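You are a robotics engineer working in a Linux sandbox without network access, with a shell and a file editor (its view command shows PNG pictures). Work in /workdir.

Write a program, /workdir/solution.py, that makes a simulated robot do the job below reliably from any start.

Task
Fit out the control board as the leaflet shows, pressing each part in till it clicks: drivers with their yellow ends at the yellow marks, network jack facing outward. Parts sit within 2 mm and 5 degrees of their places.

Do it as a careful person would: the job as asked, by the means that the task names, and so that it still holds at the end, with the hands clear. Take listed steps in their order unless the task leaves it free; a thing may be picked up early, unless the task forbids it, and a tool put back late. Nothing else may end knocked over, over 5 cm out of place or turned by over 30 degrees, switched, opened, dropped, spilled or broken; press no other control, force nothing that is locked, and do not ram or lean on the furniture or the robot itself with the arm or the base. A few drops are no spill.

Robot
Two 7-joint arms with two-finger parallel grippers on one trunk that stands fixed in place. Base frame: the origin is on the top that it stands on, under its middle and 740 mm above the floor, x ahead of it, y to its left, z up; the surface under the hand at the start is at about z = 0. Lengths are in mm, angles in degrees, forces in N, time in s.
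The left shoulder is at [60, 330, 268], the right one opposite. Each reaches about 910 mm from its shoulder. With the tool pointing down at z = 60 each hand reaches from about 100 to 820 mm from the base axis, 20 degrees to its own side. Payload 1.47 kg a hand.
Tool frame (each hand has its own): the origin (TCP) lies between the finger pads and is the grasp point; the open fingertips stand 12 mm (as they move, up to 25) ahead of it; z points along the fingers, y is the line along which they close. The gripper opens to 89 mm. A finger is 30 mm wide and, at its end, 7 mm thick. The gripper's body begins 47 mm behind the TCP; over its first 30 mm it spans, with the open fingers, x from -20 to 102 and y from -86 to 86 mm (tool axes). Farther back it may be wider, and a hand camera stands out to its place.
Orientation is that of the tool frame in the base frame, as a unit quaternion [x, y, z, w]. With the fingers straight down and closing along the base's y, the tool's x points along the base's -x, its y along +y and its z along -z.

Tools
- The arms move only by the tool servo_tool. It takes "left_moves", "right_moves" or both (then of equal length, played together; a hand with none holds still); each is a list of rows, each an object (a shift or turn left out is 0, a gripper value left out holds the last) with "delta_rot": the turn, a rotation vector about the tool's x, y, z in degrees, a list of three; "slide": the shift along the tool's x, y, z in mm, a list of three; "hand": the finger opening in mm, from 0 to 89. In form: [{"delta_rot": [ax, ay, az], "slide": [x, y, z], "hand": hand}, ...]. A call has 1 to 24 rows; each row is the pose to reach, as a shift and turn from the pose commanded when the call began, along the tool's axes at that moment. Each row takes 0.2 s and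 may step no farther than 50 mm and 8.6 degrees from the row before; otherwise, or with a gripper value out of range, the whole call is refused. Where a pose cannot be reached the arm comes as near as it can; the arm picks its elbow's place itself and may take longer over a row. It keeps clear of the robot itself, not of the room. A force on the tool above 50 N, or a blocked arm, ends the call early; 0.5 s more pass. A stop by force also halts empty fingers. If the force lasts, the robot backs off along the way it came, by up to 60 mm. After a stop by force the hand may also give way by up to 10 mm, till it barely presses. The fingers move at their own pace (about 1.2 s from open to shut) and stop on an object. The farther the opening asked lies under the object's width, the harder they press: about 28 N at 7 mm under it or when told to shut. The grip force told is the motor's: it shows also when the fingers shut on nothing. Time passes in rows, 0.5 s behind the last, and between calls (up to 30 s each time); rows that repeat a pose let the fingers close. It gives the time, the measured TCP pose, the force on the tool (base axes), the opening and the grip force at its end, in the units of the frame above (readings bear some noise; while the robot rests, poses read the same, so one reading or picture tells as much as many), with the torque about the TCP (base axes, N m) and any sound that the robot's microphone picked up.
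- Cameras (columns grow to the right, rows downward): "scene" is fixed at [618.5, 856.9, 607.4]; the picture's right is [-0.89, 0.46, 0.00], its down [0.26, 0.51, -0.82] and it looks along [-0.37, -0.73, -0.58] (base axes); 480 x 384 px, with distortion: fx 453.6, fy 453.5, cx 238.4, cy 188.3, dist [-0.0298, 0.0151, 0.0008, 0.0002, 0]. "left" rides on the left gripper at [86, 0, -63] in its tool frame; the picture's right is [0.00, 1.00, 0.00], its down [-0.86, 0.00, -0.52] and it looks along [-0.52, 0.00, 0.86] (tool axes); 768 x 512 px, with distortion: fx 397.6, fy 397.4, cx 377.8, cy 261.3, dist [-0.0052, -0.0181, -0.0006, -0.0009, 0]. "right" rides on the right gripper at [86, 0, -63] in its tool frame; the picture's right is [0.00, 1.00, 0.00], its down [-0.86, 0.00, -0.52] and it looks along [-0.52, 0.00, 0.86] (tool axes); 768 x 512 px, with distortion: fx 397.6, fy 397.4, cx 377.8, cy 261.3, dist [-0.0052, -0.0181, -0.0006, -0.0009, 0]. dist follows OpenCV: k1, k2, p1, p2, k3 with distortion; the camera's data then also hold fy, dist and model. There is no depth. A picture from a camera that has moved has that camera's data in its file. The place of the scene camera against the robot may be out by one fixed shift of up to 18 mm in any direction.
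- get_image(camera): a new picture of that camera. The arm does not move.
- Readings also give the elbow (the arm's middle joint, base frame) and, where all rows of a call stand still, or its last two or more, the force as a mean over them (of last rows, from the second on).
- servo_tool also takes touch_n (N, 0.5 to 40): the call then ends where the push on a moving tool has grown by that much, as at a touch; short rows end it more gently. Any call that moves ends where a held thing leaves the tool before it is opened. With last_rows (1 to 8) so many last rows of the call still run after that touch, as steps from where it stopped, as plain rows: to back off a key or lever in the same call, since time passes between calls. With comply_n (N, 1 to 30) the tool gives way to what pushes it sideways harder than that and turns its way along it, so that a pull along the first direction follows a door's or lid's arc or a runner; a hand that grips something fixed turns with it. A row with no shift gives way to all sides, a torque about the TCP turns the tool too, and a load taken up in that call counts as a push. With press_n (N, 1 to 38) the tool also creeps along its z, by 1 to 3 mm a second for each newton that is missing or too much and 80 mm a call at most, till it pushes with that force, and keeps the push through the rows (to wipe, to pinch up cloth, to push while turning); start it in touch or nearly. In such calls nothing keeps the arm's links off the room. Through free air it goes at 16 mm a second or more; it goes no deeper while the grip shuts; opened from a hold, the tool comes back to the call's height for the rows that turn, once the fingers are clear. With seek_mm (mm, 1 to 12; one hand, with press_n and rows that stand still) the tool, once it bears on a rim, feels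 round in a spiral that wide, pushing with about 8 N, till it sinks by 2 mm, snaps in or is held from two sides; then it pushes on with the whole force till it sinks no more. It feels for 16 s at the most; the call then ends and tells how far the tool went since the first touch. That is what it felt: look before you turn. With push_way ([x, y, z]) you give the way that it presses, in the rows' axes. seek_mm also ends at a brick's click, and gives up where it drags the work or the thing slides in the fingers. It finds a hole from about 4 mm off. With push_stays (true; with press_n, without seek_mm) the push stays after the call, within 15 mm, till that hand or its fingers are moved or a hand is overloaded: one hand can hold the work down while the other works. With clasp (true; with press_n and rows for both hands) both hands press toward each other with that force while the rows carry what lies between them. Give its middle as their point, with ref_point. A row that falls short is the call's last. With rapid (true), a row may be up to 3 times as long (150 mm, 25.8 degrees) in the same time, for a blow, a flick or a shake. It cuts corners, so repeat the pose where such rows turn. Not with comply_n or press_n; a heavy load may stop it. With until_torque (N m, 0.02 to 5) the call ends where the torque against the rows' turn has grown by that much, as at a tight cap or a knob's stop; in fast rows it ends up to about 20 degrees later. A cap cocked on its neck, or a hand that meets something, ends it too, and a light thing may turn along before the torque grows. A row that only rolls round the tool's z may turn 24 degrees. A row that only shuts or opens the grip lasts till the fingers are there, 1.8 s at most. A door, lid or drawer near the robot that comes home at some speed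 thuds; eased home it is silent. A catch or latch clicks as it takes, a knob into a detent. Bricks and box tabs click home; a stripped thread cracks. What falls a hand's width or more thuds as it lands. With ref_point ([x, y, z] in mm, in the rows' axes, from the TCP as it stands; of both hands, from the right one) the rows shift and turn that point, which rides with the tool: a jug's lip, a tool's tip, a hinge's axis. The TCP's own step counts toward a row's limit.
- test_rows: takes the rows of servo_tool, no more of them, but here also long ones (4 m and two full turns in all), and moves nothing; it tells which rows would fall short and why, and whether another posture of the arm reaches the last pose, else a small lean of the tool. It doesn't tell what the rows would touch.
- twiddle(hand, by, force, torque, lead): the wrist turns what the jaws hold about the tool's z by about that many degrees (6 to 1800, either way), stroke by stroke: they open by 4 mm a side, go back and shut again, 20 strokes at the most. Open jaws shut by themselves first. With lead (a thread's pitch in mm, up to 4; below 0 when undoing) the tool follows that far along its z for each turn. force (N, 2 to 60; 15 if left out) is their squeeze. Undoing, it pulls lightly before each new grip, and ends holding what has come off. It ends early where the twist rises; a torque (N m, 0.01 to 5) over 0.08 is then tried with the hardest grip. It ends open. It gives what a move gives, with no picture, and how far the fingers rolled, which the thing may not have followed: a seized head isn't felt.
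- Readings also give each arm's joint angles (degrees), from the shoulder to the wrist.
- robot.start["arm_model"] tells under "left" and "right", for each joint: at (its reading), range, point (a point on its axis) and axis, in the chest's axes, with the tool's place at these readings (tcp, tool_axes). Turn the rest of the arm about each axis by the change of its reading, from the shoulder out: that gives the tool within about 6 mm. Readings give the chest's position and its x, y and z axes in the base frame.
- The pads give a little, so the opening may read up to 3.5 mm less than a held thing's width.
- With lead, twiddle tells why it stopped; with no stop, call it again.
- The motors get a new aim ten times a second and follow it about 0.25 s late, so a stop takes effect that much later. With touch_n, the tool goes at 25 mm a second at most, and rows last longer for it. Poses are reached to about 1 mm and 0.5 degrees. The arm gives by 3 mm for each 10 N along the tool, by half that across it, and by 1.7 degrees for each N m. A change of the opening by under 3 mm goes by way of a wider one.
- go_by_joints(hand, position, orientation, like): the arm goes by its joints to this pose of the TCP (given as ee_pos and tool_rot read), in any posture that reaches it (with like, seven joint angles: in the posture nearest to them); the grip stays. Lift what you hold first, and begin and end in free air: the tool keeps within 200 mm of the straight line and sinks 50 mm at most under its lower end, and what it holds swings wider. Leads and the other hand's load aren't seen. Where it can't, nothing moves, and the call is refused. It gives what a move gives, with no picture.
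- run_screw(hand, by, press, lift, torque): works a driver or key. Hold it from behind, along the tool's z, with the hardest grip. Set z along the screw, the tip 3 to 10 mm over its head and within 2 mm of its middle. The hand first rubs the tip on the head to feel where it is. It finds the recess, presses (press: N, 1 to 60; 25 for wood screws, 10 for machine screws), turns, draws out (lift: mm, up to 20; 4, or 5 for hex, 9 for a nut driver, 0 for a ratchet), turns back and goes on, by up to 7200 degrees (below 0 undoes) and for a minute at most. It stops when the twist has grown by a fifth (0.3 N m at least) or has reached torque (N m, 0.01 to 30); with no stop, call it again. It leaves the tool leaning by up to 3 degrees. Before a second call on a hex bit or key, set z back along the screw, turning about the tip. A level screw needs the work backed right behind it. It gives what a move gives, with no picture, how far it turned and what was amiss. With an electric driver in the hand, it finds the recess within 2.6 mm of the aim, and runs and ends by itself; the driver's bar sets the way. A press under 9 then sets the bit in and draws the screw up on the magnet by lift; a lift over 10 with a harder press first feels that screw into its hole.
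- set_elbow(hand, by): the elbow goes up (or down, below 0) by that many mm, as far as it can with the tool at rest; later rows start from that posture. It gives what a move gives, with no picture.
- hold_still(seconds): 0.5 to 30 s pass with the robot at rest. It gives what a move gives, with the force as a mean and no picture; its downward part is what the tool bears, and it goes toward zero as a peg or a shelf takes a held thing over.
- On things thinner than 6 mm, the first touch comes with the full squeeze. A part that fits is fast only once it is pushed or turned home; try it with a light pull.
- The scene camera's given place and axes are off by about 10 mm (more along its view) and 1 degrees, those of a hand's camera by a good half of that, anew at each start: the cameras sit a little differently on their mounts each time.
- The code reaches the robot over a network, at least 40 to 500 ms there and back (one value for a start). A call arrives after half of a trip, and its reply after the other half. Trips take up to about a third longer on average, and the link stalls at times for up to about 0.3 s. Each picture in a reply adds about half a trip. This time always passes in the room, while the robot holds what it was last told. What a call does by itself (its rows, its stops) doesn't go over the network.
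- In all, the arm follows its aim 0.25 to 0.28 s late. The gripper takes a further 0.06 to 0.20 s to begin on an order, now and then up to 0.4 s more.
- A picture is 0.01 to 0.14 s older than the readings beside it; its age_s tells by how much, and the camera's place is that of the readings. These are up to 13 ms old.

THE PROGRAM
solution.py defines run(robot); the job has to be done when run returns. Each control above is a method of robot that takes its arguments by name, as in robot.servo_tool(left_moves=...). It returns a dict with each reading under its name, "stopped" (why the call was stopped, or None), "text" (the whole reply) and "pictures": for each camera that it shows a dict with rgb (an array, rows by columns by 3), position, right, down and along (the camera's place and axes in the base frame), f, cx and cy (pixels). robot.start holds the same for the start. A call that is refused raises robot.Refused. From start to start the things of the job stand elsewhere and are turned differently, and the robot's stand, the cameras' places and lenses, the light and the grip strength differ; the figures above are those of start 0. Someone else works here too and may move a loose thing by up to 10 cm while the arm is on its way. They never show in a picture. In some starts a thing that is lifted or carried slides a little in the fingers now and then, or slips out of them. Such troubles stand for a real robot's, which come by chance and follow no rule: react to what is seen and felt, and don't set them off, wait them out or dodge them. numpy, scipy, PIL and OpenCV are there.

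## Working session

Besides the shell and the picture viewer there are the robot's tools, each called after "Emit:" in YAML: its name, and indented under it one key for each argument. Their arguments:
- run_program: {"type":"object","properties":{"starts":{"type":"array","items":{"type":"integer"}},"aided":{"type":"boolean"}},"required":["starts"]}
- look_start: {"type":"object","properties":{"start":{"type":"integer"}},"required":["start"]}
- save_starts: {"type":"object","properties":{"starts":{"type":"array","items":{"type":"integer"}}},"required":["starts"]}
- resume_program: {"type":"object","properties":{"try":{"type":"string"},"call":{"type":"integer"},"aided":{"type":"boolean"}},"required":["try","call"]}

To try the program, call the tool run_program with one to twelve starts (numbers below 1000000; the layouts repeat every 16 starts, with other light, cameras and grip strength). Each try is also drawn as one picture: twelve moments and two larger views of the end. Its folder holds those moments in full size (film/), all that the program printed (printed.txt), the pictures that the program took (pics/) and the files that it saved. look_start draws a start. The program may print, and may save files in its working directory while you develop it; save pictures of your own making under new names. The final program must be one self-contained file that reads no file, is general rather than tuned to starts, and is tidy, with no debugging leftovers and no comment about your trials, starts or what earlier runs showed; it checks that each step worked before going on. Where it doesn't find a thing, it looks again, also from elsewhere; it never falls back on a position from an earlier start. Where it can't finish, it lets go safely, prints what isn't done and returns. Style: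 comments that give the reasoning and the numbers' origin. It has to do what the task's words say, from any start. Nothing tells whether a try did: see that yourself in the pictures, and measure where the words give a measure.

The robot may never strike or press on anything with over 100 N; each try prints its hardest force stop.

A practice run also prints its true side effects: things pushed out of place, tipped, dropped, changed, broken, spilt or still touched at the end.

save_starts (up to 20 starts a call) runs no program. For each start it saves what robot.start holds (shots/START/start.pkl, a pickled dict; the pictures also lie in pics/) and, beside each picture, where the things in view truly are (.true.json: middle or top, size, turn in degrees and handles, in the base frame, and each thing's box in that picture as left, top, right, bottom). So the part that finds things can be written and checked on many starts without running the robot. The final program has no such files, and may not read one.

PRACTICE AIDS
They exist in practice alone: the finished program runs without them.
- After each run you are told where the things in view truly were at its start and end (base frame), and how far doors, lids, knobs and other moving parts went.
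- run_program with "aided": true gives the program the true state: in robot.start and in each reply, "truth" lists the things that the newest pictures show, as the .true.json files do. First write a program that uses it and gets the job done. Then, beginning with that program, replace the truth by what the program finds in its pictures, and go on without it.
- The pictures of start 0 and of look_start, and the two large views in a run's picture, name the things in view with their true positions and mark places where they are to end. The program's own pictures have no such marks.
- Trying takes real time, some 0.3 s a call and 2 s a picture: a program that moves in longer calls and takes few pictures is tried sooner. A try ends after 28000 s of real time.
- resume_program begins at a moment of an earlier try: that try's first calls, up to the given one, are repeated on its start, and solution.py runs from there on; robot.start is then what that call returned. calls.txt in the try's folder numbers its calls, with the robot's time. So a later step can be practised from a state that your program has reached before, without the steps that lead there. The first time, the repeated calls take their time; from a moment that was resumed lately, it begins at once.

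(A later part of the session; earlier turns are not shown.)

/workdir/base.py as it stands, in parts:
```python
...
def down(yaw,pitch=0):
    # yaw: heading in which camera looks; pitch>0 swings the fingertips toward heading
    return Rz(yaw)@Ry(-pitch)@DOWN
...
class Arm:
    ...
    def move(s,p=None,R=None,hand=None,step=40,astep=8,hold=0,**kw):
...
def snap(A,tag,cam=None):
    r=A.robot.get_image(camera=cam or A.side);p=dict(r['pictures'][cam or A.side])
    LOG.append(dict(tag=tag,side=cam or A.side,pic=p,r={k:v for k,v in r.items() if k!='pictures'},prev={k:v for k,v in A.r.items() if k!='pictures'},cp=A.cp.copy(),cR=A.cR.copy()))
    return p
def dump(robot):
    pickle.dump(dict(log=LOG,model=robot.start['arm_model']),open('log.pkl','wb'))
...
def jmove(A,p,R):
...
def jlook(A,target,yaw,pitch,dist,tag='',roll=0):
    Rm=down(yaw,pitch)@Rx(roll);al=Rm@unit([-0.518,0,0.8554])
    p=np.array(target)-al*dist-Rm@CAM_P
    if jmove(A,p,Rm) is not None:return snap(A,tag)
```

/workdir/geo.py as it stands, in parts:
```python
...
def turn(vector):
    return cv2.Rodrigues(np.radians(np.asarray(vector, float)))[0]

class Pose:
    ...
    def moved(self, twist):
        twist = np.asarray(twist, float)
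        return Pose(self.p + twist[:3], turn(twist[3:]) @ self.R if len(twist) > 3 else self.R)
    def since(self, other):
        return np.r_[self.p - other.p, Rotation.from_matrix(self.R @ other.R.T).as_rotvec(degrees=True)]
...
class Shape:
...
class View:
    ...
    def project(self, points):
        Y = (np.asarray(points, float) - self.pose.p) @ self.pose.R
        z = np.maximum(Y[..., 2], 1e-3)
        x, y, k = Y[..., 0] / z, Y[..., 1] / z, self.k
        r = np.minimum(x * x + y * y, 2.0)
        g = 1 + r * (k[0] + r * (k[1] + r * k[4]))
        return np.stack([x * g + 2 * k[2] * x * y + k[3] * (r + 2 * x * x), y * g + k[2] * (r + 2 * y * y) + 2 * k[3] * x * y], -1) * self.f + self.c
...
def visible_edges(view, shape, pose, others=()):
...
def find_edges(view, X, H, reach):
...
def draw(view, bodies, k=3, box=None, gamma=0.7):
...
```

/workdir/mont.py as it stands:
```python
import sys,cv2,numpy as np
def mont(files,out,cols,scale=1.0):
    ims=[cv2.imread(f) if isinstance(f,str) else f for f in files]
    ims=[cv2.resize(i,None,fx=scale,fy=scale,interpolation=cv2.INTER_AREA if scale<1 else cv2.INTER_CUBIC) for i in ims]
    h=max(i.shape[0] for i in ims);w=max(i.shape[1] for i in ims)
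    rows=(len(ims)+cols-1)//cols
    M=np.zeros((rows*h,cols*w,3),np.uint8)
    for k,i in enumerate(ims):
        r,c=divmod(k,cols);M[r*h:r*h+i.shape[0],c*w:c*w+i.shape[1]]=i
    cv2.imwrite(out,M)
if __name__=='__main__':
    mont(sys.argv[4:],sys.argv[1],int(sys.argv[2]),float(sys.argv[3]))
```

Emit:
run_program:
  starts: [0,5,6]
  aided: true

```text
start 0: the program ran to its end; ended at 137 s after 95 calls; force stops 0; side effects: none; picture: runs/006_start0/film.png
truly, at the start (base frame, mm): blue motor driver middle [485.0, 362.0, 11.0], turned -51.0 degrees; blue motor driver middle [264.0, 372.0, 11.0], turned -111.0 degrees; blue motor driver middle [612.0, 310.0, 11.0], turned -2.0 degrees; red motor driver middle [453.0, 208.0, 11.0], turned 85.0 degrees; network module middle [405.0, 165.0, 12.0], turned 40.0 degrees; red fuse middle [218.0, 269.0, 2.0], turned -104.0 degrees; blue fuse middle [274.0, 286.0, 2.0], turned 57.0 degrees; fuse cover middle [466.0, 129.0, 13.0], turned 66.0 degrees; terminal block middle [72.0, 107.0, 11.0], turned -111.0 degrees; terminal block middle [323.0, 33.0, 11.0], turned 110.0 degrees; control board leaflet middle [564.0, 23.0, 133.0], turned -134.0 degrees
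truly, at the end (base frame, mm): blue motor driver middle [485.0, 362.0, 11.0], turned -51.0 degrees; blue motor driver middle [264.0, 372.0, 11.0], turned -111.0 degrees; blue motor driver middle [612.0, 310.0, 11.0], turned -2.0 degrees; red motor driver middle [453.0, 208.0, 11.0], turned 85.0 degrees; network module middle [410.0, 84.0, 12.0], turned 53.0 degrees; red fuse middle [218.0, 269.0, 2.0], turned -104.0 degrees; blue fuse middle [274.0, 286.0, 2.0], turned 57.0 degrees; fuse cover middle [466.0, 129.0, 13.0], turned 66.0 degrees; terminal block middle [72.0, 107.0, 11.0], turned -111.0 degrees; terminal block middle [323.0, 33.0, 11.0], turned 110.0 degrees; control board leaflet middle [564.0, 23.0, 133.0], turned -134.0 degrees; fuse rack middle [194.0, 88.0, 7.0], turned -135.0 degrees
ies on the row's line, as far along as the tool got
touch left 40 40.0 [299.7 329.6  24.1] [0.3 0.7 0.1]
    [299.7 329.6  24.1] [-0.2  0.1  0.5]
stopped stopped in row 14 (left hand): the force on the tool changed by as much as was asked; the commanded pose now lies on the row's line, as far along as the tool got
touch socket left [391.2 221.3  48.6] [-1.3  0.4  0.7]
  j [-30. -28.   0. 131.  -0.  76.  60.] [-30.0, -27.7, -0.3, 131.2, -0.1, 76.6, 59.8] [0.9 0.1 0.1] 72.0
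  j [ 56.  27.   0.  77.  21.  73. -85.] [53.7, 26.9, 2.7, 76.9, 19.2, 73.3, -83.9] [ 0.1  0.5 -0.7] 74.5
  j [ 59.  -1.   0. 125.  24.  53. -90.] [53.7, -0.9, 5.3, 125.1, 24.7, 53.4, -90.8] [-0.1 -0.4 -0.3] 76.8
no ik [457.05924325 315.54075675 202.05533916]
  j [ 63.  36.   0.  83.  -0.  60. -72.] [64.4, 36.4, -1.4, 83.2, 1.2, 60.4, -72.3] [-0.4  0.1 -0.7] 78.9
  j [ 57.  42.  -0.  74.  27.  65. -48.] [55.1, 42.0, 2.4, 74.7, 25.6, 64.5, -47.1] [-0.1  0.1 -0.3] 80.7
  j [62. 38.  0. 81. -0. 60. 17.] [60.8, 38.4, 0.9, 81.4, -0.7, 60.3, 17.2] [ 0.  -0.2 -0.3] 83.2
  j [ 71.  49.  -0.  64. -19.  77.  79.] [70.6, 49.1, -0.1, 64.0, -18.9, 77.6, 78.5] [-0.3 -0.2 -0.4] 85.7
  j [ 61.  35.  -0.  87.  -0.  58. 106.] [61.1, 35.3, -0.4, 86.4, 0.2, 58.5, 105.5] [ 0.1 -0.  -0.1] 87.7
  j [  60.   36.    0.   85.   -0.   59. -165.] [56.4, 36.3, 4.4, 84.9, -3.0, 58.8, -163.8] [ 0.3 -0.5 -0.1] 94.3
  j [ 70.  59.  -0.  51.  -0.  71. -65.] [69.5, 58.6, 1.1, 50.5, -1.0, 70.9, -64.6] [0.  0.  0.3] 97.5
stopped stopped in row 14 (right hand): the force on the tool changed by as much as was asked; the commanded pose now lies on the row's line, as far along as the tool got
touch right 0 0.2 [299.9 330.   24.4] [-0.7  0.4  0.4]
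    [299.9 330.1  24.4] [0.  1.5 1.2]
stopped stopped in row 13 (right hand): the force on the tool changed by as much as was asked; the commanded pose now lies on the row's line, as far along as the tool got
touch right 20 19.8 [299.6 329.8  25.1] [0.2 0.2 0. ]
    [299.6 329.9  25.1] [-0.2  0.2  0.8]
stopped stopped in row 13 (right hand): the force on the tool changed by as much as was asked; the commanded pose now lies on the row's line, as far along as the tool got
touch right 40 40.0 [301.  330.2  24. ] [-0.5 -0.2  0.6]
    [301.  330.3  24. ] [0.  0.1 0.5]
stopped stopped in row 15 (right hand): the force on the tool changed by as much as was asked; the commanded pose now lies on the row's line, as far along as the tool got
touch socket right [389.4 221.   48.4] [-0.2 -0.3  0.7]

start 5: the program ran to its end; ended at 141 s after 94 calls; force stops 1, the hardest at 50 N; side effects: none; picture: runs/006_start5/film.png
truly, at the start (base frame, mm): blue motor driver middle [384.0, 237.0, 11.0], turned -131.0 degrees; blue motor driver middle [275.0, 293.0, 11.0], turned -78.0 degrees; blue motor driver middle [509.0, 241.0, 11.0], turned 113.0 degrees; red motor driver middle [470.0, 176.0, 11.0], turned 158.0 degrees; network module middle [381.0, 97.0, 12.0], turned 16.0 degrees; red fuse middle [277.0, 209.0, 18.0], turned -68.0 degrees; blue fuse middle [218.0, 141.0, 18.0], turned -117.0 degrees; fuse cover middle [351.0, 5.0, 13.0], turned -55.0 degrees; terminal block middle [276.0, 0.0, 11.0], turned 154.0 degrees; terminal block middle [337.0, 105.0, 7.0], turned -51.0 degrees; control board leaflet middle [506.0, -64.0, 133.0], turned -135.0 degrees
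truly, at the end (base frame, mm): blue motor driver middle [384.0, 237.0, 11.0], turned -131.0 degrees; blue motor driver middle [275.0, 293.0, 11.0], turned -78.0 degrees; blue motor driver middle [509.0, 241.0, 11.0], turned 113.0 degrees; red motor driver middle [470.0, 176.0, 11.0], turned 158.0 degrees; network module middle [381.0, 97.0, 12.0], turned 16.0 degrees; red fuse middle [277.0, 209.0, 18.0], turned -68.0 degrees; blue fuse middle [218.0, 141.0, 18.0], turned -117.0 degrees; fuse cover middle [351.0, 5.0, 13.0], turned -55.0 degrees; terminal block middle [276.0, 0.0, 11.0], turned 154.0 degrees; terminal block middle [337.0, 105.0, 7.0], turned -51.0 degrees; fuse rack middle [124.0, 18.0, 7.0], turned -135.0 degrees; control board leaflet middle [506.0, -64.0, 133.0], turned -135.0 degrees
 pose now lies on the row's line, as far along as the tool got
touch left 40 40.0 [379.7 349.9  24.1] [-0.8  0.6  0.4]
    [379.6 349.9  24.1] [ 0.7 -0.5  0. ]
stopped stopped in row 14 (left hand): the force on the tool changed by as much as was asked; the commanded pose now lies on the row's line, as far along as the tool got
touch socket left [319.1 150.9  48.5] [ 0.  -0.3 -0.3]
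  j [-30. -28.   0. 131.  -0.  76.  60.] [-30.0, -28.0, -0.3, 131.6, -0.2, 76.3, 59.7] [ 0.1  0.2 -0.1] 76.5
  j [ 58.   6.   0. 105.  21.  65. -85.] [53.3, 6.5, 5.4, 104.8, 20.6, 65.3, -84.6] [-0.3  0.2  0.3] 78.5
  j [ 63. -19.   0. 144.  24.  52. -86.] [61.6, -19.5, 1.6, 143.9, 25.0, 51.8, -86.9] [-0.3 -0.4 -0.3] 80.4
  j [ 54.  37.   0.  71.  21.  69. -88.] [54.3, 37.5, -0.4, 71.0, 21.4, 69.6, -88.2] [ 0.7 -0.  -0.3] 83.0
  j [ 67.  19.   0. 110.  -0.  51. -68.] [64.9, 18.8, 2.1, 110.7, -1.0, 50.4, -67.5] [-0.4 -0.3 -0.4] 85.1
  j [ 60.  23.   0. 105.  31.  54. -52.] [55.8, 23.2, 4.4, 104.6, 28.6, 53.6, -50.6] [0.2 0.1 0. ] 86.9
  j [ 65.  21.   0. 110.  -0.  50.  20.] [64.2, 20.5, 0.3, 109.6, 0.2, 49.7, 19.5] [-0.1  0.4  0.1] 89.4
  j [ 74.  30.  -0.  96. -20.  67.  86.] [73.9, 30.0, 0.6, 95.4, -19.9, 67.3, 86.4] [0.3 0.3 0.1] 91.9
  j [ 64.  18.   0. 113.  -0.  49. 109.] [65.2, 17.9, -1.6, 113.6, 0.8, 48.3, 108.4] [ 0.   0.8 -0. ] 93.7
  j [  63.   19.   -0.  112.   -0.   49. -162.] [63.4, 18.9, -1.0, 112.0, 0.6, 49.1, -162.8] [0.5 0.4 0.1] 100.1
no ik [380 350  90]
touch right 0 0.0 [370.7 325.1  24.6] [ 0.8  0.  -0.1]
    [370.8 325.   24.3] [0.9 0.  0.1]
stopped stopped in row 20 (right hand): the force on the tool changed by as much as was asked; the commanded pose now lies on the row's line, as far along as the tool got
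touch right 20 20.0 [370.9 324.9  25.2] [ 0.3 -0.1  0.2]
    [370.9 325.   25.3] [-0.3  0.3  0.1]
stopped stopped in row 5 (right hand): the force on the tool changed by as much as was asked; the commanded pose now lies on the row's line, as far along as the tool got
touch right 40 39.8 [370.5 324.7  24.2] [ 0.7 -0.8  1.7]
    [370.6 324.9  24.2] [-0.2  0.2  0.5]
stopped stopped in row 5 (right hand): the force on the tool passed its limit at 50 N (the readings are from after the stop); the commanded pose is now the measured one
stopped stopped in row 12 (right hand): the force on the tool changed by as much as was asked; the commanded pose now lies on the row's line, as far along as the tool got
touch socket right [319.2 151.   49. ] [-0.1 -0.3 -0.7]

start 6: the program ran to its end; ended at 131 s after 95 calls; force stops 0; side effects: none; picture: runs/006_start6/film.png
truly, at the start (base frame, mm): blue motor driver middle [522.0, 299.0, 11.0], turned 112.0 degrees; blue motor driver middle [521.0, 153.0, 11.0], turned -120.0 degrees; blue motor driver middle [554.0, 221.0, 11.0], turned 51.0 degrees; red motor driver middle [474.0, 204.0, 11.0], turned -90.0 degrees; network module middle [297.0, 73.0, 12.0], turned 51.0 degrees; red fuse middle [331.0, 320.0, 2.0], turned 163.0 degrees; blue fuse middle [363.0, 298.0, 18.0], turned -47.0 degrees; fuse cover middle [396.0, 104.0, 13.0], turned -118.0 degrees; terminal block middle [259.0, 322.0, 11.0], turned -16.0 degrees; terminal block middle [246.0, 270.0, 11.0], turned 84.0 degrees; control board leaflet middle [583.0, -2.0, 133.0], turned -136.0 degrees; fuse rack middle [194.0, 88.0, 7.0], turned -135.0 degrees
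truly, at the end (base frame, mm): blue motor driver middle [522.0, 299.0, 11.0], turned 112.0 degrees; blue motor driver middle [521.0, 153.0, 11.0], turned -120.0 degrees; blue motor driver middle [554.0, 221.0, 11.0], turned 51.0 degrees; red motor driver middle [474.0, 204.0, 11.0], turned -90.0 degrees; network module middle [297.0, 73.0, 12.0], turned 51.0 degrees; red fuse middle [331.0, 320.0, 2.0], turned 163.0 degrees; blue fuse middle [363.0, 298.0, 18.0], turned -47.0 degrees; fuse cover middle [396.0, 104.0, 13.0], turned -118.0 degrees; terminal block middle [259.0, 322.0, 11.0], turned -16.0 degrees; terminal block middle [246.0, 270.0, 11.0], turned 84.0 degrees; fuse rack middle [194.0, 88.0, 7.0], turned -135.0 degrees; control board leaflet middle [583.0, -2.0, 133.0], turned -136.0 degrees
21.7
  j [ -8.  -6.   0. 149.  -0.  37. 127.] [-14.1, -6.3, 6.3, 149.6, 1.2, 36.6, 126.0] [-0.4  0.3 -0.1] 27.3
stopped stopped in row 13 (left hand): the force on the tool changed by as much as was asked; the commanded pose now lies on the row's line, as far along as the tool got
touch left 0 0.0 [420.  380.2  24.5] [ 0.1  0.3 -0.2]
    [420.  380.2  24.5] [-0.3 -0.1  0.5]
stopped stopped in row 11 (left hand): the force on the tool changed by as much as was asked; the commanded pose now lies on the row's line, as far along as the tool got
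touch left 20 19.9 [419.9 380.5  25.4] [0.3 0.2 0.4]
    [419.9 380.5  25.4] [ 0.1 -0.5  0.2]
stopped stopped in row 12 (left hand): the force on the tool changed by as much as was asked; the commanded pose now lies on the row's line, as far along as the tool got
touch left 40 39.8 [420.  379.5  24.2] [ 0.9 -0.3  0. ]
    [419.9 379.5  24.2] [-0.1  0.1  1.2]
stopped stopped in row 13 (left hand): the force on the tool changed by as much as was asked; the commanded pose now lies on the row's line, as far along as the tool got
touch socket left [389.3 221.   48.4] [-0.5 -1.1  1.2]
  j [-30. -28.   0. 131.   0.  76.  60.] [-30.0, -27.9, -0.5, 131.4, 0.0, 76.3, 59.5] [ 0.6  0.6 -0.2] 65.1
  j [ 56.  27.   0.  77.  21.  73. -85.] [53.2, 26.5, 3.5, 77.3, 18.9, 73.2, -83.8] [ 0.3 -0.6  0.4] 68.0
  j [ 59.  -1.   0. 125.  24.  53. -90.] [53.0, -1.0, 6.1, 125.0, 24.6, 53.5, -90.3] [ 0.2 -0.3  0.6] 70.7
no ik [456.45924325 315.54075675 202.05533916]
  j [ 63.  36.   0.  83.  -0.  60. -72.] [64.3, 36.1, -1.3, 83.6, 1.2, 60.1, -72.1] [ 0.1 -0.1  0.7] 73.3
  j [ 57.  42.  -0.  74.  27.  65. -48.] [54.9, 42.1, 2.6, 74.5, 25.6, 64.7, -47.4] [0.1 0.2 0.5] 75.0
  j [62. 38.  0. 82. -0. 60. 17.] [61.2, 38.3, 0.6, 81.4, -0.4, 60.5, 16.6] [-0.1 -0.4  0.3] 77.2
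  j [ 71.  49.  -0.  64. -19.  77.  79.] [71.1, 48.9, -0.7, 64.2, -18.5, 77.4, 78.2] [-0.1  0.   0.5] 79.4
  j [ 61.  35.  -0.  87.  -0.  58. 106.] [61.7, 34.8, -1.2, 87.3, 0.9, 57.7, 105.4] [-0.6  0.1  0.6] 80.9
  j [  60.   36.    0.   85.   -0.   59. -165.] [57.4, 36.2, 3.2, 85.0, -2.2, 58.8, -164.0] [ 0.3 -0.1  0.3] 87.1
no ik [420 380  90]
touch right 0 0.1 [401.  307.7  49.6] [-0.5  0.3  0.4]
    [401.  307.7  49.6] [-0.7 -0.1 -1.1]
touch right 20 20.0 [400.6 306.9  50. ] [ 0.2 -0.4 -0.1]
    [400.5 306.9  49.9] [0.4 0.  0.1]
touch right 40 40.3 [400.3 306.2  49.2] [-0.3 -0.8 -0.5]
    [400.3 306.4  49.4] [-0.9  0.6 -0.4]
touch socket right [369.  146.5  58.2] [ 1.  -0.3  0.1]
```

```bash
cd /workdir; cat >> geo.py <<'E'

def jacobian(view, X, n, centre):
    uv = view.project(X)
    J = np.stack([((view.project(X + e * .01) - uv) * n).sum(1) / .01 for e in np.eye(3)], 1)
    return np.c_[J, np.radians(np.cross(X - centre, J))]

def fit(shape, pose, looks, slack, reaches=(4, 3, 2, 1.5)):
    prior = np.diag(1 / np.asarray(slack, float) ** 2) if np.ndim(slack) == 1 else slack
    start = pose
    for reach in reaches:
        rows = []
        for view, others in looks:
            idx = visible_edges(view, shape, pose, others)
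            X = pose(shape.mids[idx])
            uv, n, d, g = find_edges(view, X, shape.halves[idx] @ pose.R.T, reach)
            rows.append((jacobian(view, X, n, pose.p), d, g, idx, uv + n * d[:, None], n))
        J, d, g = (np.concatenate([r[k] for r in rows]) for k in range(3))
        step = np.zeros(6)
        for s in np.geomspace(reach, reach / 4, 6):
            w = np.minimum(g / 20, 1) / (1 + ((d - J @ step) / s) ** 2) ** 2 / (s + 0.3) ** 2
            info = J.T @ (J * w[:, None])
            step = np.linalg.solve(info + prior, J.T @ (w * d) - prior @ pose.since(start))
        pose = pose.moved(step)
    good = (np.abs(d - J @ step) < 0.7) & (g > 5)
    return pose, good.mean(), info, rows

def slab(m, u, v, w, l, z0, z1): return (m, u - w / 2, u + w / 2, v - l / 2, v + l / 2, z0, z1)
BOARD = Shape([slab('pcb', 0, 0, 175.6, 103.7, -1.6, 0), slab('plate', 0, 0, 204, 116, -15.6, -8.4), slab('black', -58, -27.9, 30.7, 22.8, 0, 9.1), slab('black', -8, -25.9, 25.5, 18, 0, 8.4), slab('black', 65, 0, 14.2, 14.2, 0, .45)]
 + [slab('green', u, -34, 19.7, 11.8, 0, 8.9) for u in (34, 64)] + [slab('silver', u, v, 8, 8, 0, 12) + (0,) for u in (62, 74) for v in (20, 33)]
 + [b for u in (-57, -27, 3, 33) for b in (slab('black', u, 23.8, 17.9, 24, 0, 8.3), slab('yellow', u, 9.6, 18.1, 4.1, 0, .1), slab('white', u, 46.15, 12.5, 4.8, 0, 6.6))], 6)
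E
cat > cal.py <<'E'
from geo import *
import pickle,sys
from scipy.optimize import least_squares
np.set_printoptions(precision=2,suppress=True,linewidth=170)
def coarse(v,B):
    best=None
    im=v.img;G=sum(cv2.GaussianBlur(np.abs(cv2.Sobel(im,-1,*o)).sum(2),(0,0),1.5) for o in ((1,0),(0,1)));G=np.sqrt(G)
    idx=visible_edges(v,BOARD,B)
    for dz in (-12,-8,-4,0,4,8,12):
        uv=v.project(B(BOARD.mids[idx])+v.pose.R[:,2]*dz)
        for dx in range(-24,25,2):
            for dy in range(-24,25,2):
                q=np.clip(np.round(uv+[dx,dy]).astype(int),0,[767,511]);s=G[q[:,1],q[:,0]].mean()
                if best is None or s>best[0]:best=(s,dx,dy,dz)
    _,dx,dy,dz=best;d=(B.p-v.pose.p)@v.pose.R[:,2]
    return B.moved(v.pose.R@[dx*d/v.f[0],dy*d/v.f[0],dz])
for run,xy in (('006_start0',(353.6,219)),('006_start5',(283,149)),('006_start6',(353,219))):
  D=pickle.load(open(f'runs/{run}/log.pkl','rb'))
  if run=='006_start0':D['log']+=pickle.load(open(f'runs/005_start0/log.pkl','rb'))['log']
  for side in ('left','right'):
    O=[];B=Pose([*xy,15.6],turn([0,0,-135]))
    for e in D['log']:
        if e['tag']!='board' or e['side']!=side:continue
        v=View(e['pic']);p,q,info,rows=fit(BOARD,coarse(v,B),[(v,[])],[10,10,10,2,2,2],(6,5,4,3,2,1.5))
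        if q<.45 or np.linalg.norm(v.pose.p-B.p)<130:print('skip',q);continue
        _,d,g,idx,uv,n=rows[0];m=(np.abs(d)<.8)&(g>8);O.append((v,BOARD.mids[idx[m]],uv[m],n[m],v.f.copy(),v.c.copy(),v.k.copy()))
    def solve(name,si,pv):
        sig=np.r_[[8]*3,[1]*3,[5,5,1e-3,1e-3,1e-3,2],si];sv=np.array([1,1,1,.3,.3,.3])*pv
        def res(x):
            c=x[:len(sig)]*sig;dv=x[len(sig):].reshape(-1,6)*sv;out=[]
            for (v,X,uv,n,f,cc,k),d in zip(O,dv):
                v.pose=v.told*Pose(c[:3]+d[:3],turn(c[3:6]+d[3:]));v.f=f*(1+c[12]/100+np.array([0,c[13]/100]));v.c=cc+c[14:16];v.k=k+[c[16]/100,0,0,0,0]
                out.append(((v.project(B.moved(c[6:12])(X))-uv)*n).sum(1)/.5)
            return np.r_[np.concatenate(out),x]
        r=least_squares(res,np.zeros(len(sig)+6*len(O)),max_nfev=15);c=r.x[:len(sig)]*sig;dv=r.x[len(sig):].reshape(-1,6)*sv
        print(run,side,name,len(O),'cost',round(r.cost),'mount',c[:6],'B',B.moved(c[6:12]).p[:2],round(c[11],2),'K',c[12:],'dv',dv.std(0))
    solve('none',[1e-4]*5,.15);solve('f   ',[2,1e-4,1e-4,1e-4,1e-4],.15);solve('all ',[2,1,5,5,2],.15)
E
time python3 cal.py
```

```text
skip 0.731829573934837
006_start0 left none 17 cost 1178 mount [ 3.99  1.29  0.06  0.22  0.26 -0.11] B [353.59 219.59] 0.02 K [-0. -0. -0.  0.  0.] dv [0.11 0.15 0.13 0.07 0.06 0.03]
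006_start0 left f    17 cost 1176 mount [ 3.98  1.32  0.26  0.23  0.26 -0.11] B [353.59 219.6 ] 0.03 K [-0.11 -0.   -0.    0.    0.  ] dv [0.12 0.15 0.13 0.07 0.06 0.03]
006_start0 left all  17 cost 1169 mount [ 3.86  1.5   0.2   0.22  0.24 -0.12] B [353.59 219.61] 0.04 K [-0.07 -0.06 -0.42  0.45  0.05] dv [0.12 0.14 0.12 0.07 0.06 0.04]
skip 0.41379310344827586
skip 0.2900763358778626
skip 0.42637362637362636
006_start0 right none 16 cost 2525 mount [-0.67 -1.15 14.28 -0.13 -0.28 -0.22] B [353.77 218.75] -0.1 K [ 0. -0.  0. -0. -0.] dv [0.28 0.52 1.5  0.2  0.16 0.1 ]
006_start0 right f    16 cost 2515 mount [-0.71 -1.23 13.72 -0.16 -0.27 -0.24] B [353.79 218.75] -0.08 K [ 0.31 -0.    0.   -0.   -0.  ] dv [0.27 0.52 1.49 0.2  0.16 0.1 ]
006_start0 right all  16 cost 2500 mount [-0.46 -1.19 13.67 -0.18 -0.24 -0.23] B [353.76 218.73] -0.1 K [ 0.37 -0.02  0.8   0.22 -0.11] dv [0.29 0.52 1.47 0.2  0.16 0.1 ]
skip 0.6553398058252428
006_start5 left none 7 cost 708 mount [-1.88  3.85  0.59  0.64  0.46 -0.27] B [283.05 148.54] -0.02 K [ 0. -0. -0.  0.  0.] dv [0.1  0.14 0.15 0.07 0.03 0.02]
006_start5 left f    7 cost 707 mount [-1.88  3.8   0.21  0.62  0.46 -0.26] B [283.06 148.53] -0.02 K [ 0.19 -0.   -0.    0.    0.  ] dv [0.08 0.15 0.18 0.07 0.03 0.02]
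006_start5 left all  7 cost 693 mount [-1.93  4.43 -0.36  0.46  0.44 -0.27] B [283.02 148.59] -0.01 K [ 0.46 -0.15 -0.24  2.33  0.02] dv [0.05 0.13 0.19 0.07 0.04 0.02]
skip 0.6771428571428572
006_start5 right none 9 cost 688 mount [ 1.64 -3.35 -4.2  -0.01  0.01 -0.23] B [282.39 148.69] 0.04 K [-0. -0. -0.  0.  0.] dv [0.08 0.12 0.13 0.05 0.04 0.03]
006_start5 right f    9 cost 687 mount [ 1.64 -3.33 -4.05 -0.01  0.01 -0.23] B [282.38 148.69] 0.04 K [-0.07 -0.   -0.    0.    0.  ] dv [0.08 0.12 0.13 0.06 0.05 0.03]
006_start5 right all  9 cost 677 mount [ 1.38 -2.97 -4.24 -0.06 -0.03 -0.25] B [282.37 148.75] 0.07 K [ 0.02 -0.1  -0.69  1.07  0.02] dv [0.09 0.12 0.13 0.06 0.04 0.03]
skip 0.7228381374722838
006_start6 left none 8 cost 528 mount [-3.74 -1.94 -4.37  0.4   0.16  0.38] B [353.66 219.3 ] 0.02 K [-0. -0. -0.  0.  0.] dv [0.06 0.11 0.2  0.06 0.05 0.04]
006_start6 left f    8 cost 522 mount [-3.81 -1.83 -3.74  0.44  0.18  0.35] B [353.66 219.33] 0.05 K [-0.31 -0.    0.   -0.    0.  ] dv [0.07 0.11 0.17 0.06 0.05 0.04]
006_start6 left all  8 cost 519 mount [-3.82 -1.67 -3.75  0.44  0.17  0.35] B [353.63 219.33] 0.06 K [-0.3  -0.05 -0.06  0.28  0.07] dv [0.07 0.1  0.16 0.06 0.05 0.04]
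006_start6 right none 9 cost 563 mount [-1.87  2.64  5.67 -0.47  0.19 -0.28] B [353.28 218.86] 0.09 K [-0. -0. -0. -0. -0.] dv [0.09 0.06 0.14 0.06 0.06 0.04]
006_start6 right f    9 cost 563 mount [-1.86  2.66  5.76 -0.47  0.19 -0.28] B [353.27 218.86] 0.09 K [-0.05 -0.   -0.   -0.   -0.  ] dv [0.09 0.06 0.15 0.06 0.06 0.04]
006_start6 right all  9 cost 559 mount [-1.99  2.76  5.79 -0.47  0.15 -0.28] B [353.27 218.87] 0.1 K [-0.05 -0.04 -0.58  0.23 -0.08] dv [0.1  0.06 0.13 0.06 0.06 0.04]
real	0m32.870s
user	0m48.431s
sys	0m0.425s
```

```bash
cd /workdir
cat > fitparts.py <<'E'
from geo import *
import pickle,sys
from mont import mont
np.set_printoptions(precision=2,suppress=True,linewidth=170)
def dimfit(make,P,groups,fixed=(),reaches=(4,3,2,1.5,1.2,1.2),slack=(5,5,.02,.1,.1,10),vslack=.15):
    # groups: list of [pose,[views]]
    keys=[k for k in P if k not in fixed];x=np.array([P[k] for k in keys],float);x0=x.copy();n=len(x)
    mk=lambda x:make({**P,**dict(zip(keys,x))})
    nv=sum(len(g[1]) for g in groups);N=n+6*len(groups)+2*nv
    for reach in reaches:
        S=mk(x);dlo=[];dhi=[]
        for j in range(n):
            y=x.copy();y[j]+=1e-3;S2=mk(y);dlo.append((S2.lo-S.lo)*1e3);dhi.append((S2.hi-S.hi)*1e3)
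        k=S.src[:,0].astype(int);w=S.src[:,1:];dM=np.array(dlo)[:,k]*(1-w)+np.array(dhi)[:,k]*w
        A=[];r=[];wt=[];c=n+6*len(groups)
        for a,(ps,views) in enumerate(groups):
            for v in views:
                idx=visible_edges(v,S,ps);X=ps(S.mids[idx]);uv,nn,d,g=find_edges(v,X,S.halves[idx]@ps.R.T,reach);J=jacobian(v,X,nn,ps.p)
                M=np.zeros((len(X),N));M[:,:n]=np.einsum('ij,kij->ik',J[:,:3]@ps.R,dM[:,idx]);M[:,n+6*a:n+6*a+6]=J;M[:,c:c+2]=nn;c+=2
                A.append(M);r.append(d);wt.append(np.minimum(g,20)/20)
        A=np.vstack(A);r=np.concatenate(r);wt=np.concatenate(wt);dx=np.zeros(N)
        reg=np.r_[np.full(n,1.),np.tile(.1/np.array(slack)**2,len(groups)),np.full(2*nv,.1/(3*vslack)**2)]
        for _ in range(8):
            ww=wt/(1+((r-A@dx)/(reach/3))**2);H=A.T@(A*ww[:,None])+np.diag(reg);dx=np.linalg.solve(H,A.T@(ww*r))
        x+=dx[:n]
        for a,g in enumerate(groups):g[0]=g[0].moved(dx[n+6*a:n+6*a+6])
    print(np.median(np.abs(r-A@dx)[wt>0]),{k:round(float(v),2) for k,v in zip(keys,x)},[g[0] for g in groups])
    return mk(x)
def driver(P):
    b=[slab('white',0,0,P['w'],P['l'],P['z0'],P['z1']),('yellow',-P['yw']/2,P['yw']/2,P['y0'],P['y1'],P['z1'],P['yh']),('blue',-P['hw']/2,P['hw']/2,P['h0'],P['h1'],P['z1'],P['hb'])]
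    b+=[('blue',x-P['ft']/2,x+P['ft']/2,P['h0'],P['h1'],P['hb'],P['H']) for x in np.linspace(-1,1,5)*(P['hw']-P['ft'])/2]
    b+=[slab('black',x,0,2.5,P['l'],6,P['z0']) for x in (-6.35,6.35)]+[slab('pin',x,0,.7,18.4,0,6)+(0,) for x in (-6.35,6.35)]
    return Shape(b,3)
def net(P):
    b=[slab('navy',0,0,P['w'],P['l'],P['z0'],P['z1']),('silver',-P['jw']/2,P['jw']/2,P['j0'],P['j1'],P['z1'],P['H']),('black',-P['ow']/2,P['ow']/2,P['j0']-.1,P['j0'],P['o0'],P['o1'])]
    return Shape(b,3)
def term(P):
    return Shape([slab('green',0,0,P['w'],P['l'],P['z0'],P['H'])],3)
def fuse(P):
    return Shape([slab('blue',0,0,P['t'],P['w'],P['z0'],P['z1']),slab('blue',0,0,P['ct'],P['cw'],P['z1'],P['H'])]+[slab('silver',0,y,.8,P['bw'],0,P['z0']) for y in (-P['by'],P['by'])],3)
if __name__=='__main__':
    D=pickle.load(open('runs/005_start0/log.pkl','rb'));M={'left':[3.99,1.29,.06,.22,.26,-.11],'right':[-.67,-1.15,14.1,-.05,-.25,-.22]}
    V=[View(e['pic']) for e in D['log']]
    for v,e in zip(V,D['log']):c=M[e['side']];v.pose=v.told*Pose(c[:3],turn(c[3:]))
    ims=[]
    for mk,P,ps,ids,fx,sl in [(driver,dict(w=15.2,l=20.3,z0=8.5,z1=10.1,yw=14,y0=-10,y1=-5.5,yh=13,hw=14,h0=-4.8,h1=9.5,hb=12,ft=1.2,H=22),Pose([485,362,0],turn([0,0,-51])),range(9,15),(),(5,5,.002,.01,.01,10)),
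      (net,dict(w=24,l=26,z0=8.5,z1=10.1,jw=16,j0=-8,j1=13,H=23.6,ow=12,o0=12.5,o1=20),Pose([405,165,0],turn([0,0,220])),[25,26,27,1,2,3,4,5,6,7,8],(),(5,5,.002,.01,.01,10)),
      (term,dict(w=16,l=13,z0=7,H=22),Pose([323,33,0],turn([0,0,110])),[28,29,30],(),(5,5,.002,.01,.01,10)),
      (fuse,dict(t=4.4,w=18.6,z0=6.5,z1=17,ct=5,cw=19.1,H=19,bw=5.2,by=4.65),Pose([274,286,2.3],turn([0,0,57])@turn([0,88,0]))*Pose([0,0,-9.5]),[31,32,33,1,2,5],('H',),(5,5,.3,1,1,10))]:
        vs=[V[i] for i in ids];ps=fit(mk(P),ps,[(v,[]) for v in vs],[3,3,.01,.01,.01,5],(5,4,3))[0]
        g=[[ps,vs]];S=dimfit(mk,P,g,fx,slack=sl);ims+=[draw(v,[(S,g[0][0])],380) for v in vs[:5 if mk is driver else 4 if mk is net else 3]]
    mont(ims,'v/a.png',5)
E
python3 fitparts.py
```

```text
0.20078755727318526 {'w': 15.46, 'l': 20.57, 'z0': 8.14, 'z1': 8.39, 'yw': 15.19, 'y0': -10.05, 'y1': -5.8, 'yh': 13.99, 'hw': 13.98, 'h0': -4.5, 'h1': 9.7, 'hb': 12.62, 'ft': 1.16, 'H': 21.52} [[485.19 362.64  -0.  ] [-51.27  -0.01  -0.  ]]
0.20520881958625087 {'w': 24.04, 'l': 25.79, 'z0': 10.39, 'z1': 10.71, 'jw': 16.03, 'j0': -7.59, 'j1': 13.27, 'H': 23.62, 'ow': 11.84, 'o0': 13.32, 'o1': 20.5} [[405.   165.72  -0.  ] [-139.89   -0.01    0.02]]
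0.22081918925992666 {'w': 16.0, 'l': 12.85, 'z0': 8.61, 'H': 22.0} [[323.03  32.97   0.  ] [109.84   0.    -0.  ]]
0.17795355415082742 {'t': 4.03, 'w': 18.46, 'z0': 6.59, 'z1': 16.59, 'ct': 4.76, 'cw': 19.0, 'bw': 5.21, 'by': 4.67} [[269.68 278.35   2.53] [47.3  87.21 -9.05]]
```

View /workdir/v/a.png

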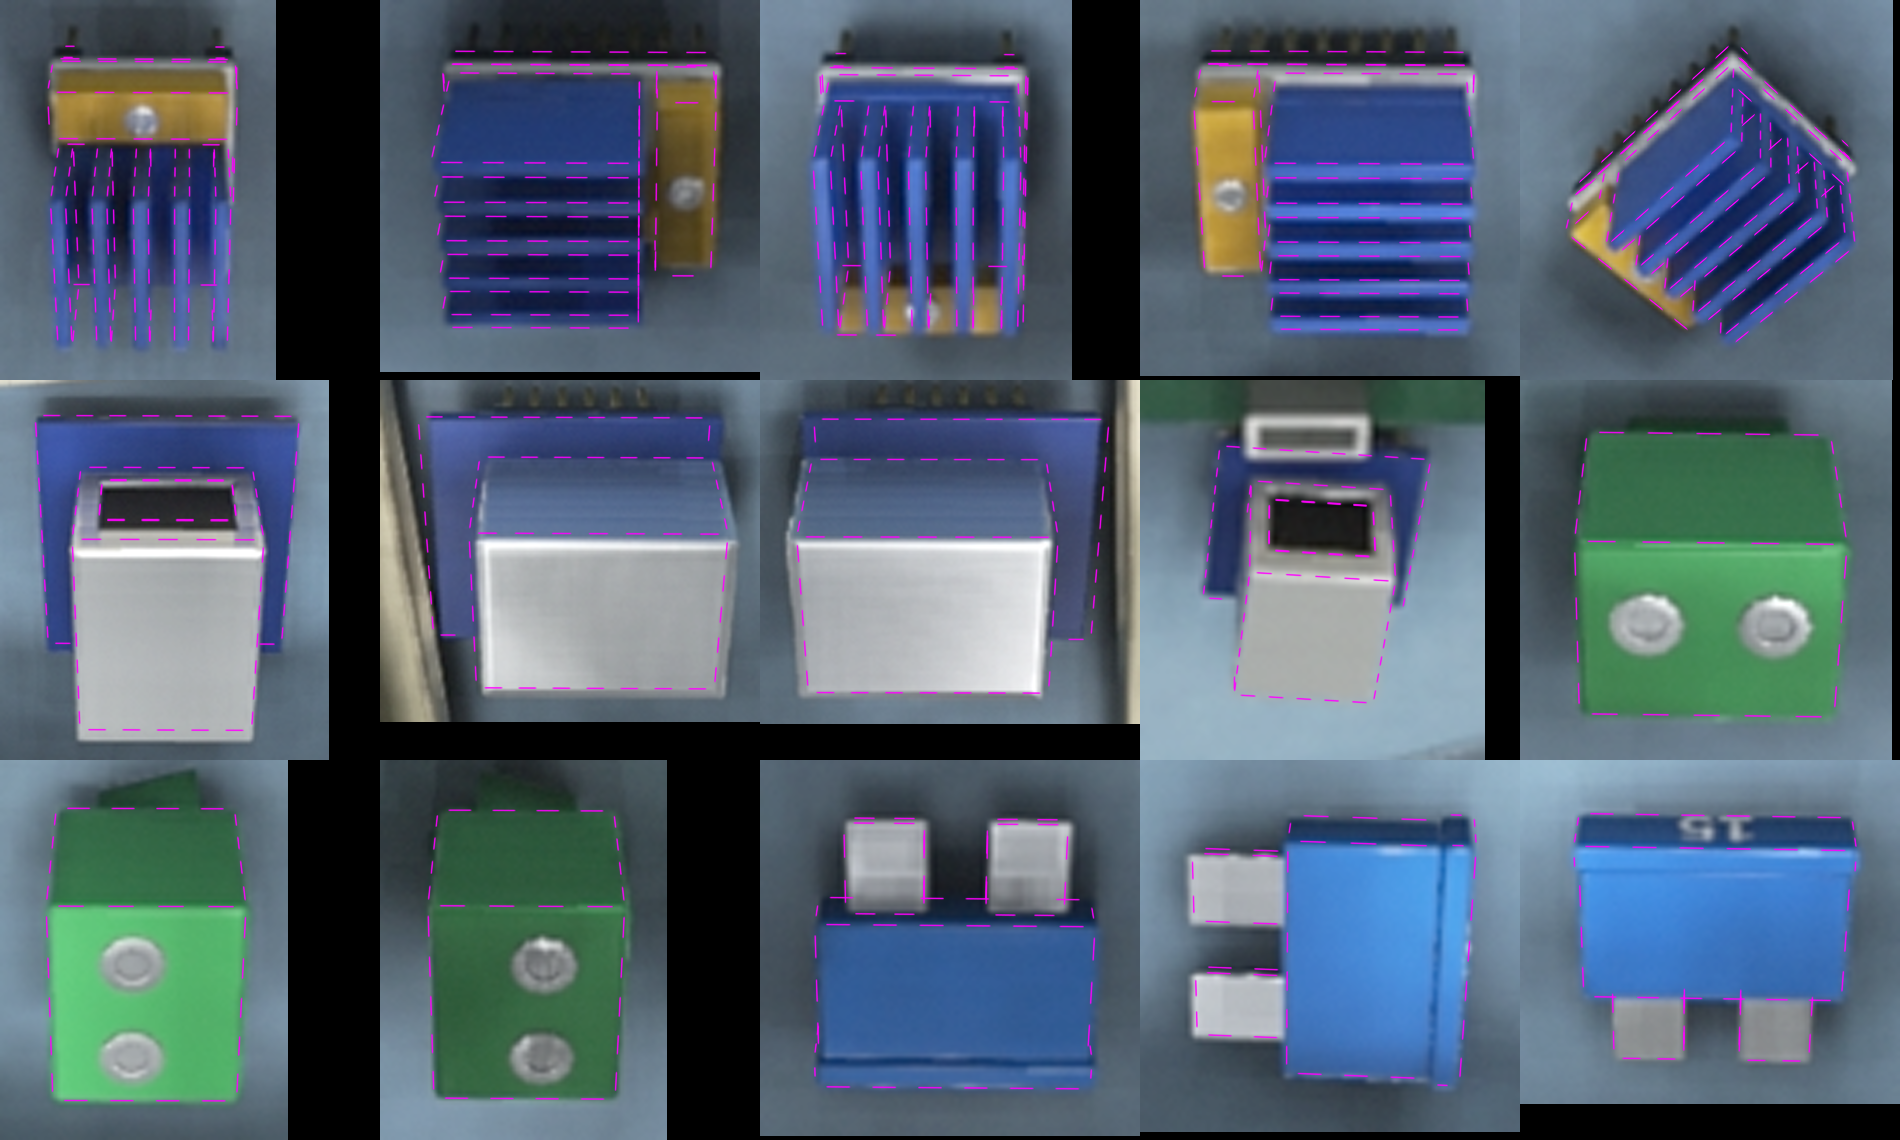

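```bash
cd /workdir; cat > ex.py <<'E'
from base import *
from geo import Pose,turn
np.set_printoptions(precision=2,suppress=True,linewidth=170)
def goto(A,p,R=None,tol=.15,n=4,verbose=False,**kw):
    p=np.array(p,float);R=A.cR if R is None else R
    for i in range(n):
        A.cp=A.p.copy();A.cR=A.R.copy();r=A.move(p,R,**kw)
        e=A.p-p;a=Rot.from_matrix(A.R@R.T).as_rotvec(degrees=True)
        if verbose:print('   goto',i,e,a)
        if np.abs(e).max()<tol or r['stopped']:break
    return r
def extra(r):
    return [l for l in r['text'].split('\n') if not l.startswith(('left_','right_','time','chest','left joints','right joints'))]
def grip(A,w):
    r=A.move(hand=w,hold=2);print('grip',w,A.w,r[A.side+'_grasp_force'],A.F,extra(r));return r
def truth(A,name):
    r=A.robot.get_image(camera=A.side);print([(t['name'],t['centre'],t['yaw'],t['tilt'],t['foot_top_z']) for t in r['truth'] if name in t['name']])
def show(H,C,t,tag,yaws):
    # H holds, C looks
    for y in yaws:
        H.move(t,down(y));snap(C,tag)
def probe(A,n,step=.5,lim=25):
    for i in range(n):
        r=A.move(A.cp+[0,0,-step],hold=2);print('  p',A.cp[2].round(2),A.p,A.F,np.array(r[A.side+'_wrist_torque']),extra(r))
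        if A.F[2]>lim or r['stopped']:break
E
cat > solution.py <<'E'
import sys; sys.path.insert(0,'/workdir')
from ex import *
def run(robot):
    L=Arm(robot,'left');R=Arm(robot,'right')
    B=Pose([353.6,219.6,15.6],turn([0,0,-135]))
    R.move(R.p+[0,0,90]);jmove(R,[260,-170,380],down(-30))
    P=Pose([485.2,362.6,0],turn([0,0,-51.3]));y=-51.3-90
    jmove(L,P([0,2,100]),down(y));grip(L,26);goto(L,P([0,2,65]),verbose=True);snap(L,'pre')
    goto(L,P([0,2,25.3+12]),verbose=True);grip(L,0);print(L.p);snap(L,'held');L.move(L.cp+[0,0,60]);snap(L,'held')
    t=np.array([330,250,200.]);L.move(t)
    jlook(R,t+[0,0,-27],70,50,150,'side')
    for yy in (-110,-155,-200,-20):
        L.move(t,down(yy));snap(R,'side')
    jmove(R,[260,-170,380],down(-30))
    y=-135-90
    jmove(L,B([-57,24+2,90]),down(y));goto(L,B([-57,26,8.4+25.3+12+4]),verbose=True);snap(L,'hover')
    L.move(L.cp+[0,0,-3]);probe(L,30,.7)
    snap(L,'in');truth(L,'driver')
    r=L.move(L.cp+[0,0,3]);grip(L,24);L.move(L.cp+[0,0,30]);snap(L,'out');truth(L,'driver')
    dump(robot)
E
```

```text
(no output)
```

Emit:
run_program:
  starts: [0]
  aided: true

```text
start 0: the program ran to its end; ended at 83 s after 66 calls; force stops 1, the hardest at 58 N; side effects: none; picture: runs/007_start0/film.png
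truly, at the start (base frame, mm): blue motor driver middle [485.0, 362.0, 11.0], turned -51.0 degrees; blue motor driver middle [264.0, 372.0, 11.0], turned -111.0 degrees; blue motor driver middle [612.0, 310.0, 11.0], turned -2.0 degrees; red motor driver middle [453.0, 208.0, 11.0], turned 85.0 degrees; network module middle [405.0, 165.0, 12.0], turned 40.0 degrees; red fuse middle [218.0, 269.0, 2.0], turned -104.0 degrees; blue fuse middle [274.0, 286.0, 2.0], turned 57.0 degrees; fuse cover middle [466.0, 129.0, 13.0], turned 66.0 degrees; terminal block middle [72.0, 107.0, 11.0], turned -111.0 degrees; terminal block middle [323.0, 33.0, 11.0], turned 110.0 degrees; control board leaflet middle [564.0, 23.0, 133.0], turned -134.0 degrees
truly, at the end (base frame, mm): blue motor driver middle [411.0, 243.0, 29.0], turned -135.0 degrees; blue motor driver middle [264.0, 372.0, 11.0], turned -111.0 degrees; blue motor driver middle [612.0, 310.0, 11.0], turned -2.0 degrees; red motor driver middle [453.0, 208.0, 11.0], turned 85.0 degrees; network module middle [405.0, 165.0, 12.0], turned 40.0 degrees; red fuse middle [218.0, 269.0, 2.0], turned -104.0 degrees; blue fuse middle [274.0, 286.0, 2.0], turned 57.0 degrees; fuse cover middle [466.0, 129.0, 13.0], turned 66.0 degrees; terminal block middle [72.0, 107.0, 11.0], turned -111.0 degrees; control board leaflet middle [564.0, 23.0, 133.0], turned -134.0 degrees; fuse rack middle [194.0, 88.0, 7.0], turned -135.0 degrees
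5  58.7] [-0.8 -0.8  0.6] [-0.06  0.02 -0.04] ['stops so far: 1, the hardest at 58 N']
  p 57.4 [412.1 241.4  57.8] [0.7 0.2 0.2] [-0.02  0.    0.02] ['stops so far: 1, the hardest at 58 N']
  p 56.7 [412.2 241.4  57.3] [ 0.1 -0.2  1.8] [0. 0. 0.] ['stops so far: 1, the hardest at 58 N']
  p 56.0 [412.3 241.4  57.2] [-0.5 -0.3  2.4] [0.   0.02 0.01] ['stops so far: 1, the hardest at 58 N']
  p 55.3 [412.1 241.2  56.4] [-0.5 -0.5  4. ] [ 0.01  0.03 -0.02] ['heard: snap', 'stops so far: 1, the hardest at 58 N']
  p 54.6 [412.1 241.2  56.3] [-0.6 -0.9  3. ] [ 0.    0.03 -0.03] ['stops so far: 1, the hardest at 58 N']
  p 53.9 [412.2 241.3  56.3] [-3.5 -2.   6.3] [0.03 0.05 0.01] ['stops so far: 1, the hardest at 58 N']
  p 53.2 [412.2 241.3  56.3] [-3.8 -1.6  8.3] [0.01 0.06 0.03] ['stops so far: 1, the hardest at 58 N']
  p 52.5 [412.2 241.3  56.3] [-5.2 -1.6 11.2] [-0.02  0.15  0.06] ['stops so far: 1, the hardest at 58 N']
  p 51.8 [412.2 241.3  56.3] [-5.9 -1.4 10.1] [0.   0.1  0.01] ['stops so far: 1, the hardest at 58 N']
  p 51.1 [412.2 241.3  56.3] [-6.6 -1.5 13.4] [0.01 0.15 0.06] ['stops so far: 1, the hardest at 58 N']
  p 50.4 [412.2 241.2  56.3] [-7.1  1.  15.2] [0.05 0.19 0.01] ['stops so far: 1, the hardest at 58 N']
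  p 49.7 [412.2 241.2  56.3] [-7.8  0.9 15.9] [0.05 0.17 0.03] ['stops so far: 1, the hardest at 58 N']
  p 49.0 [412.2 241.2  56.3] [-5.7  1.7 17.2] [0.06 0.22 0.  ] ['stops so far: 1, the hardest at 58 N']
  p 48.3 [412.2 241.2  56.3] [-9.6  1.1 21.8] [ 0.09  0.25 -0.01] ['stops so far: 1, the hardest at 58 N']
  p 47.6 [412.2 241.2  56.3] [-9.3  2.2 21. ] [0.08 0.23 0.03] ['stops so far: 1, the hardest at 58 N']
  p 46.9 [412.3 241.2  56.3] [-9.7  2.7 22.9] [0.06 0.23 0.01] ['stops so far: 1, the hardest at 58 N']
  p 46.2 [412.3 241.2  56.3] [-10.9   2.8  26.7] [0.11 0.27 0.  ] ['stops so far: 1, the hardest at 58 N']
[('blue motor driver', [411.0, 243.0, 29.0], -135.0, 0, [18.0, 40.0]), ('blue motor driver', [264.0, 372.0, 11.0], -111.0, 0, [0.0, 22.0]), ('blue motor driver', [612.0, 310.0, 11.0], -2.0, 0, [0.0, 22.0]), ('red motor driver', [453.0, 208.0, 11.0], 85.0, 0, [0.0, 22.0])]
grip 24 24.1 0.2 [ 0.8 -0.1  0.9] ['stops so far: 1, the hardest at 58 N']
[('blue motor driver', [411.0, 243.0, 29.0], -135.0, 0, [18.0, 40.0]), ('blue motor driver', [264.0, 372.0, 11.0], -111.0, 0, [0.0, 22.0]), ('blue motor driver', [612.0, 310.0, 11.0], -2.0, 0, [0.0, 22.0]), ('red motor driver', [453.0, 208.0, 11.0], 85.0, 0, [0.0, 22.0])]
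```

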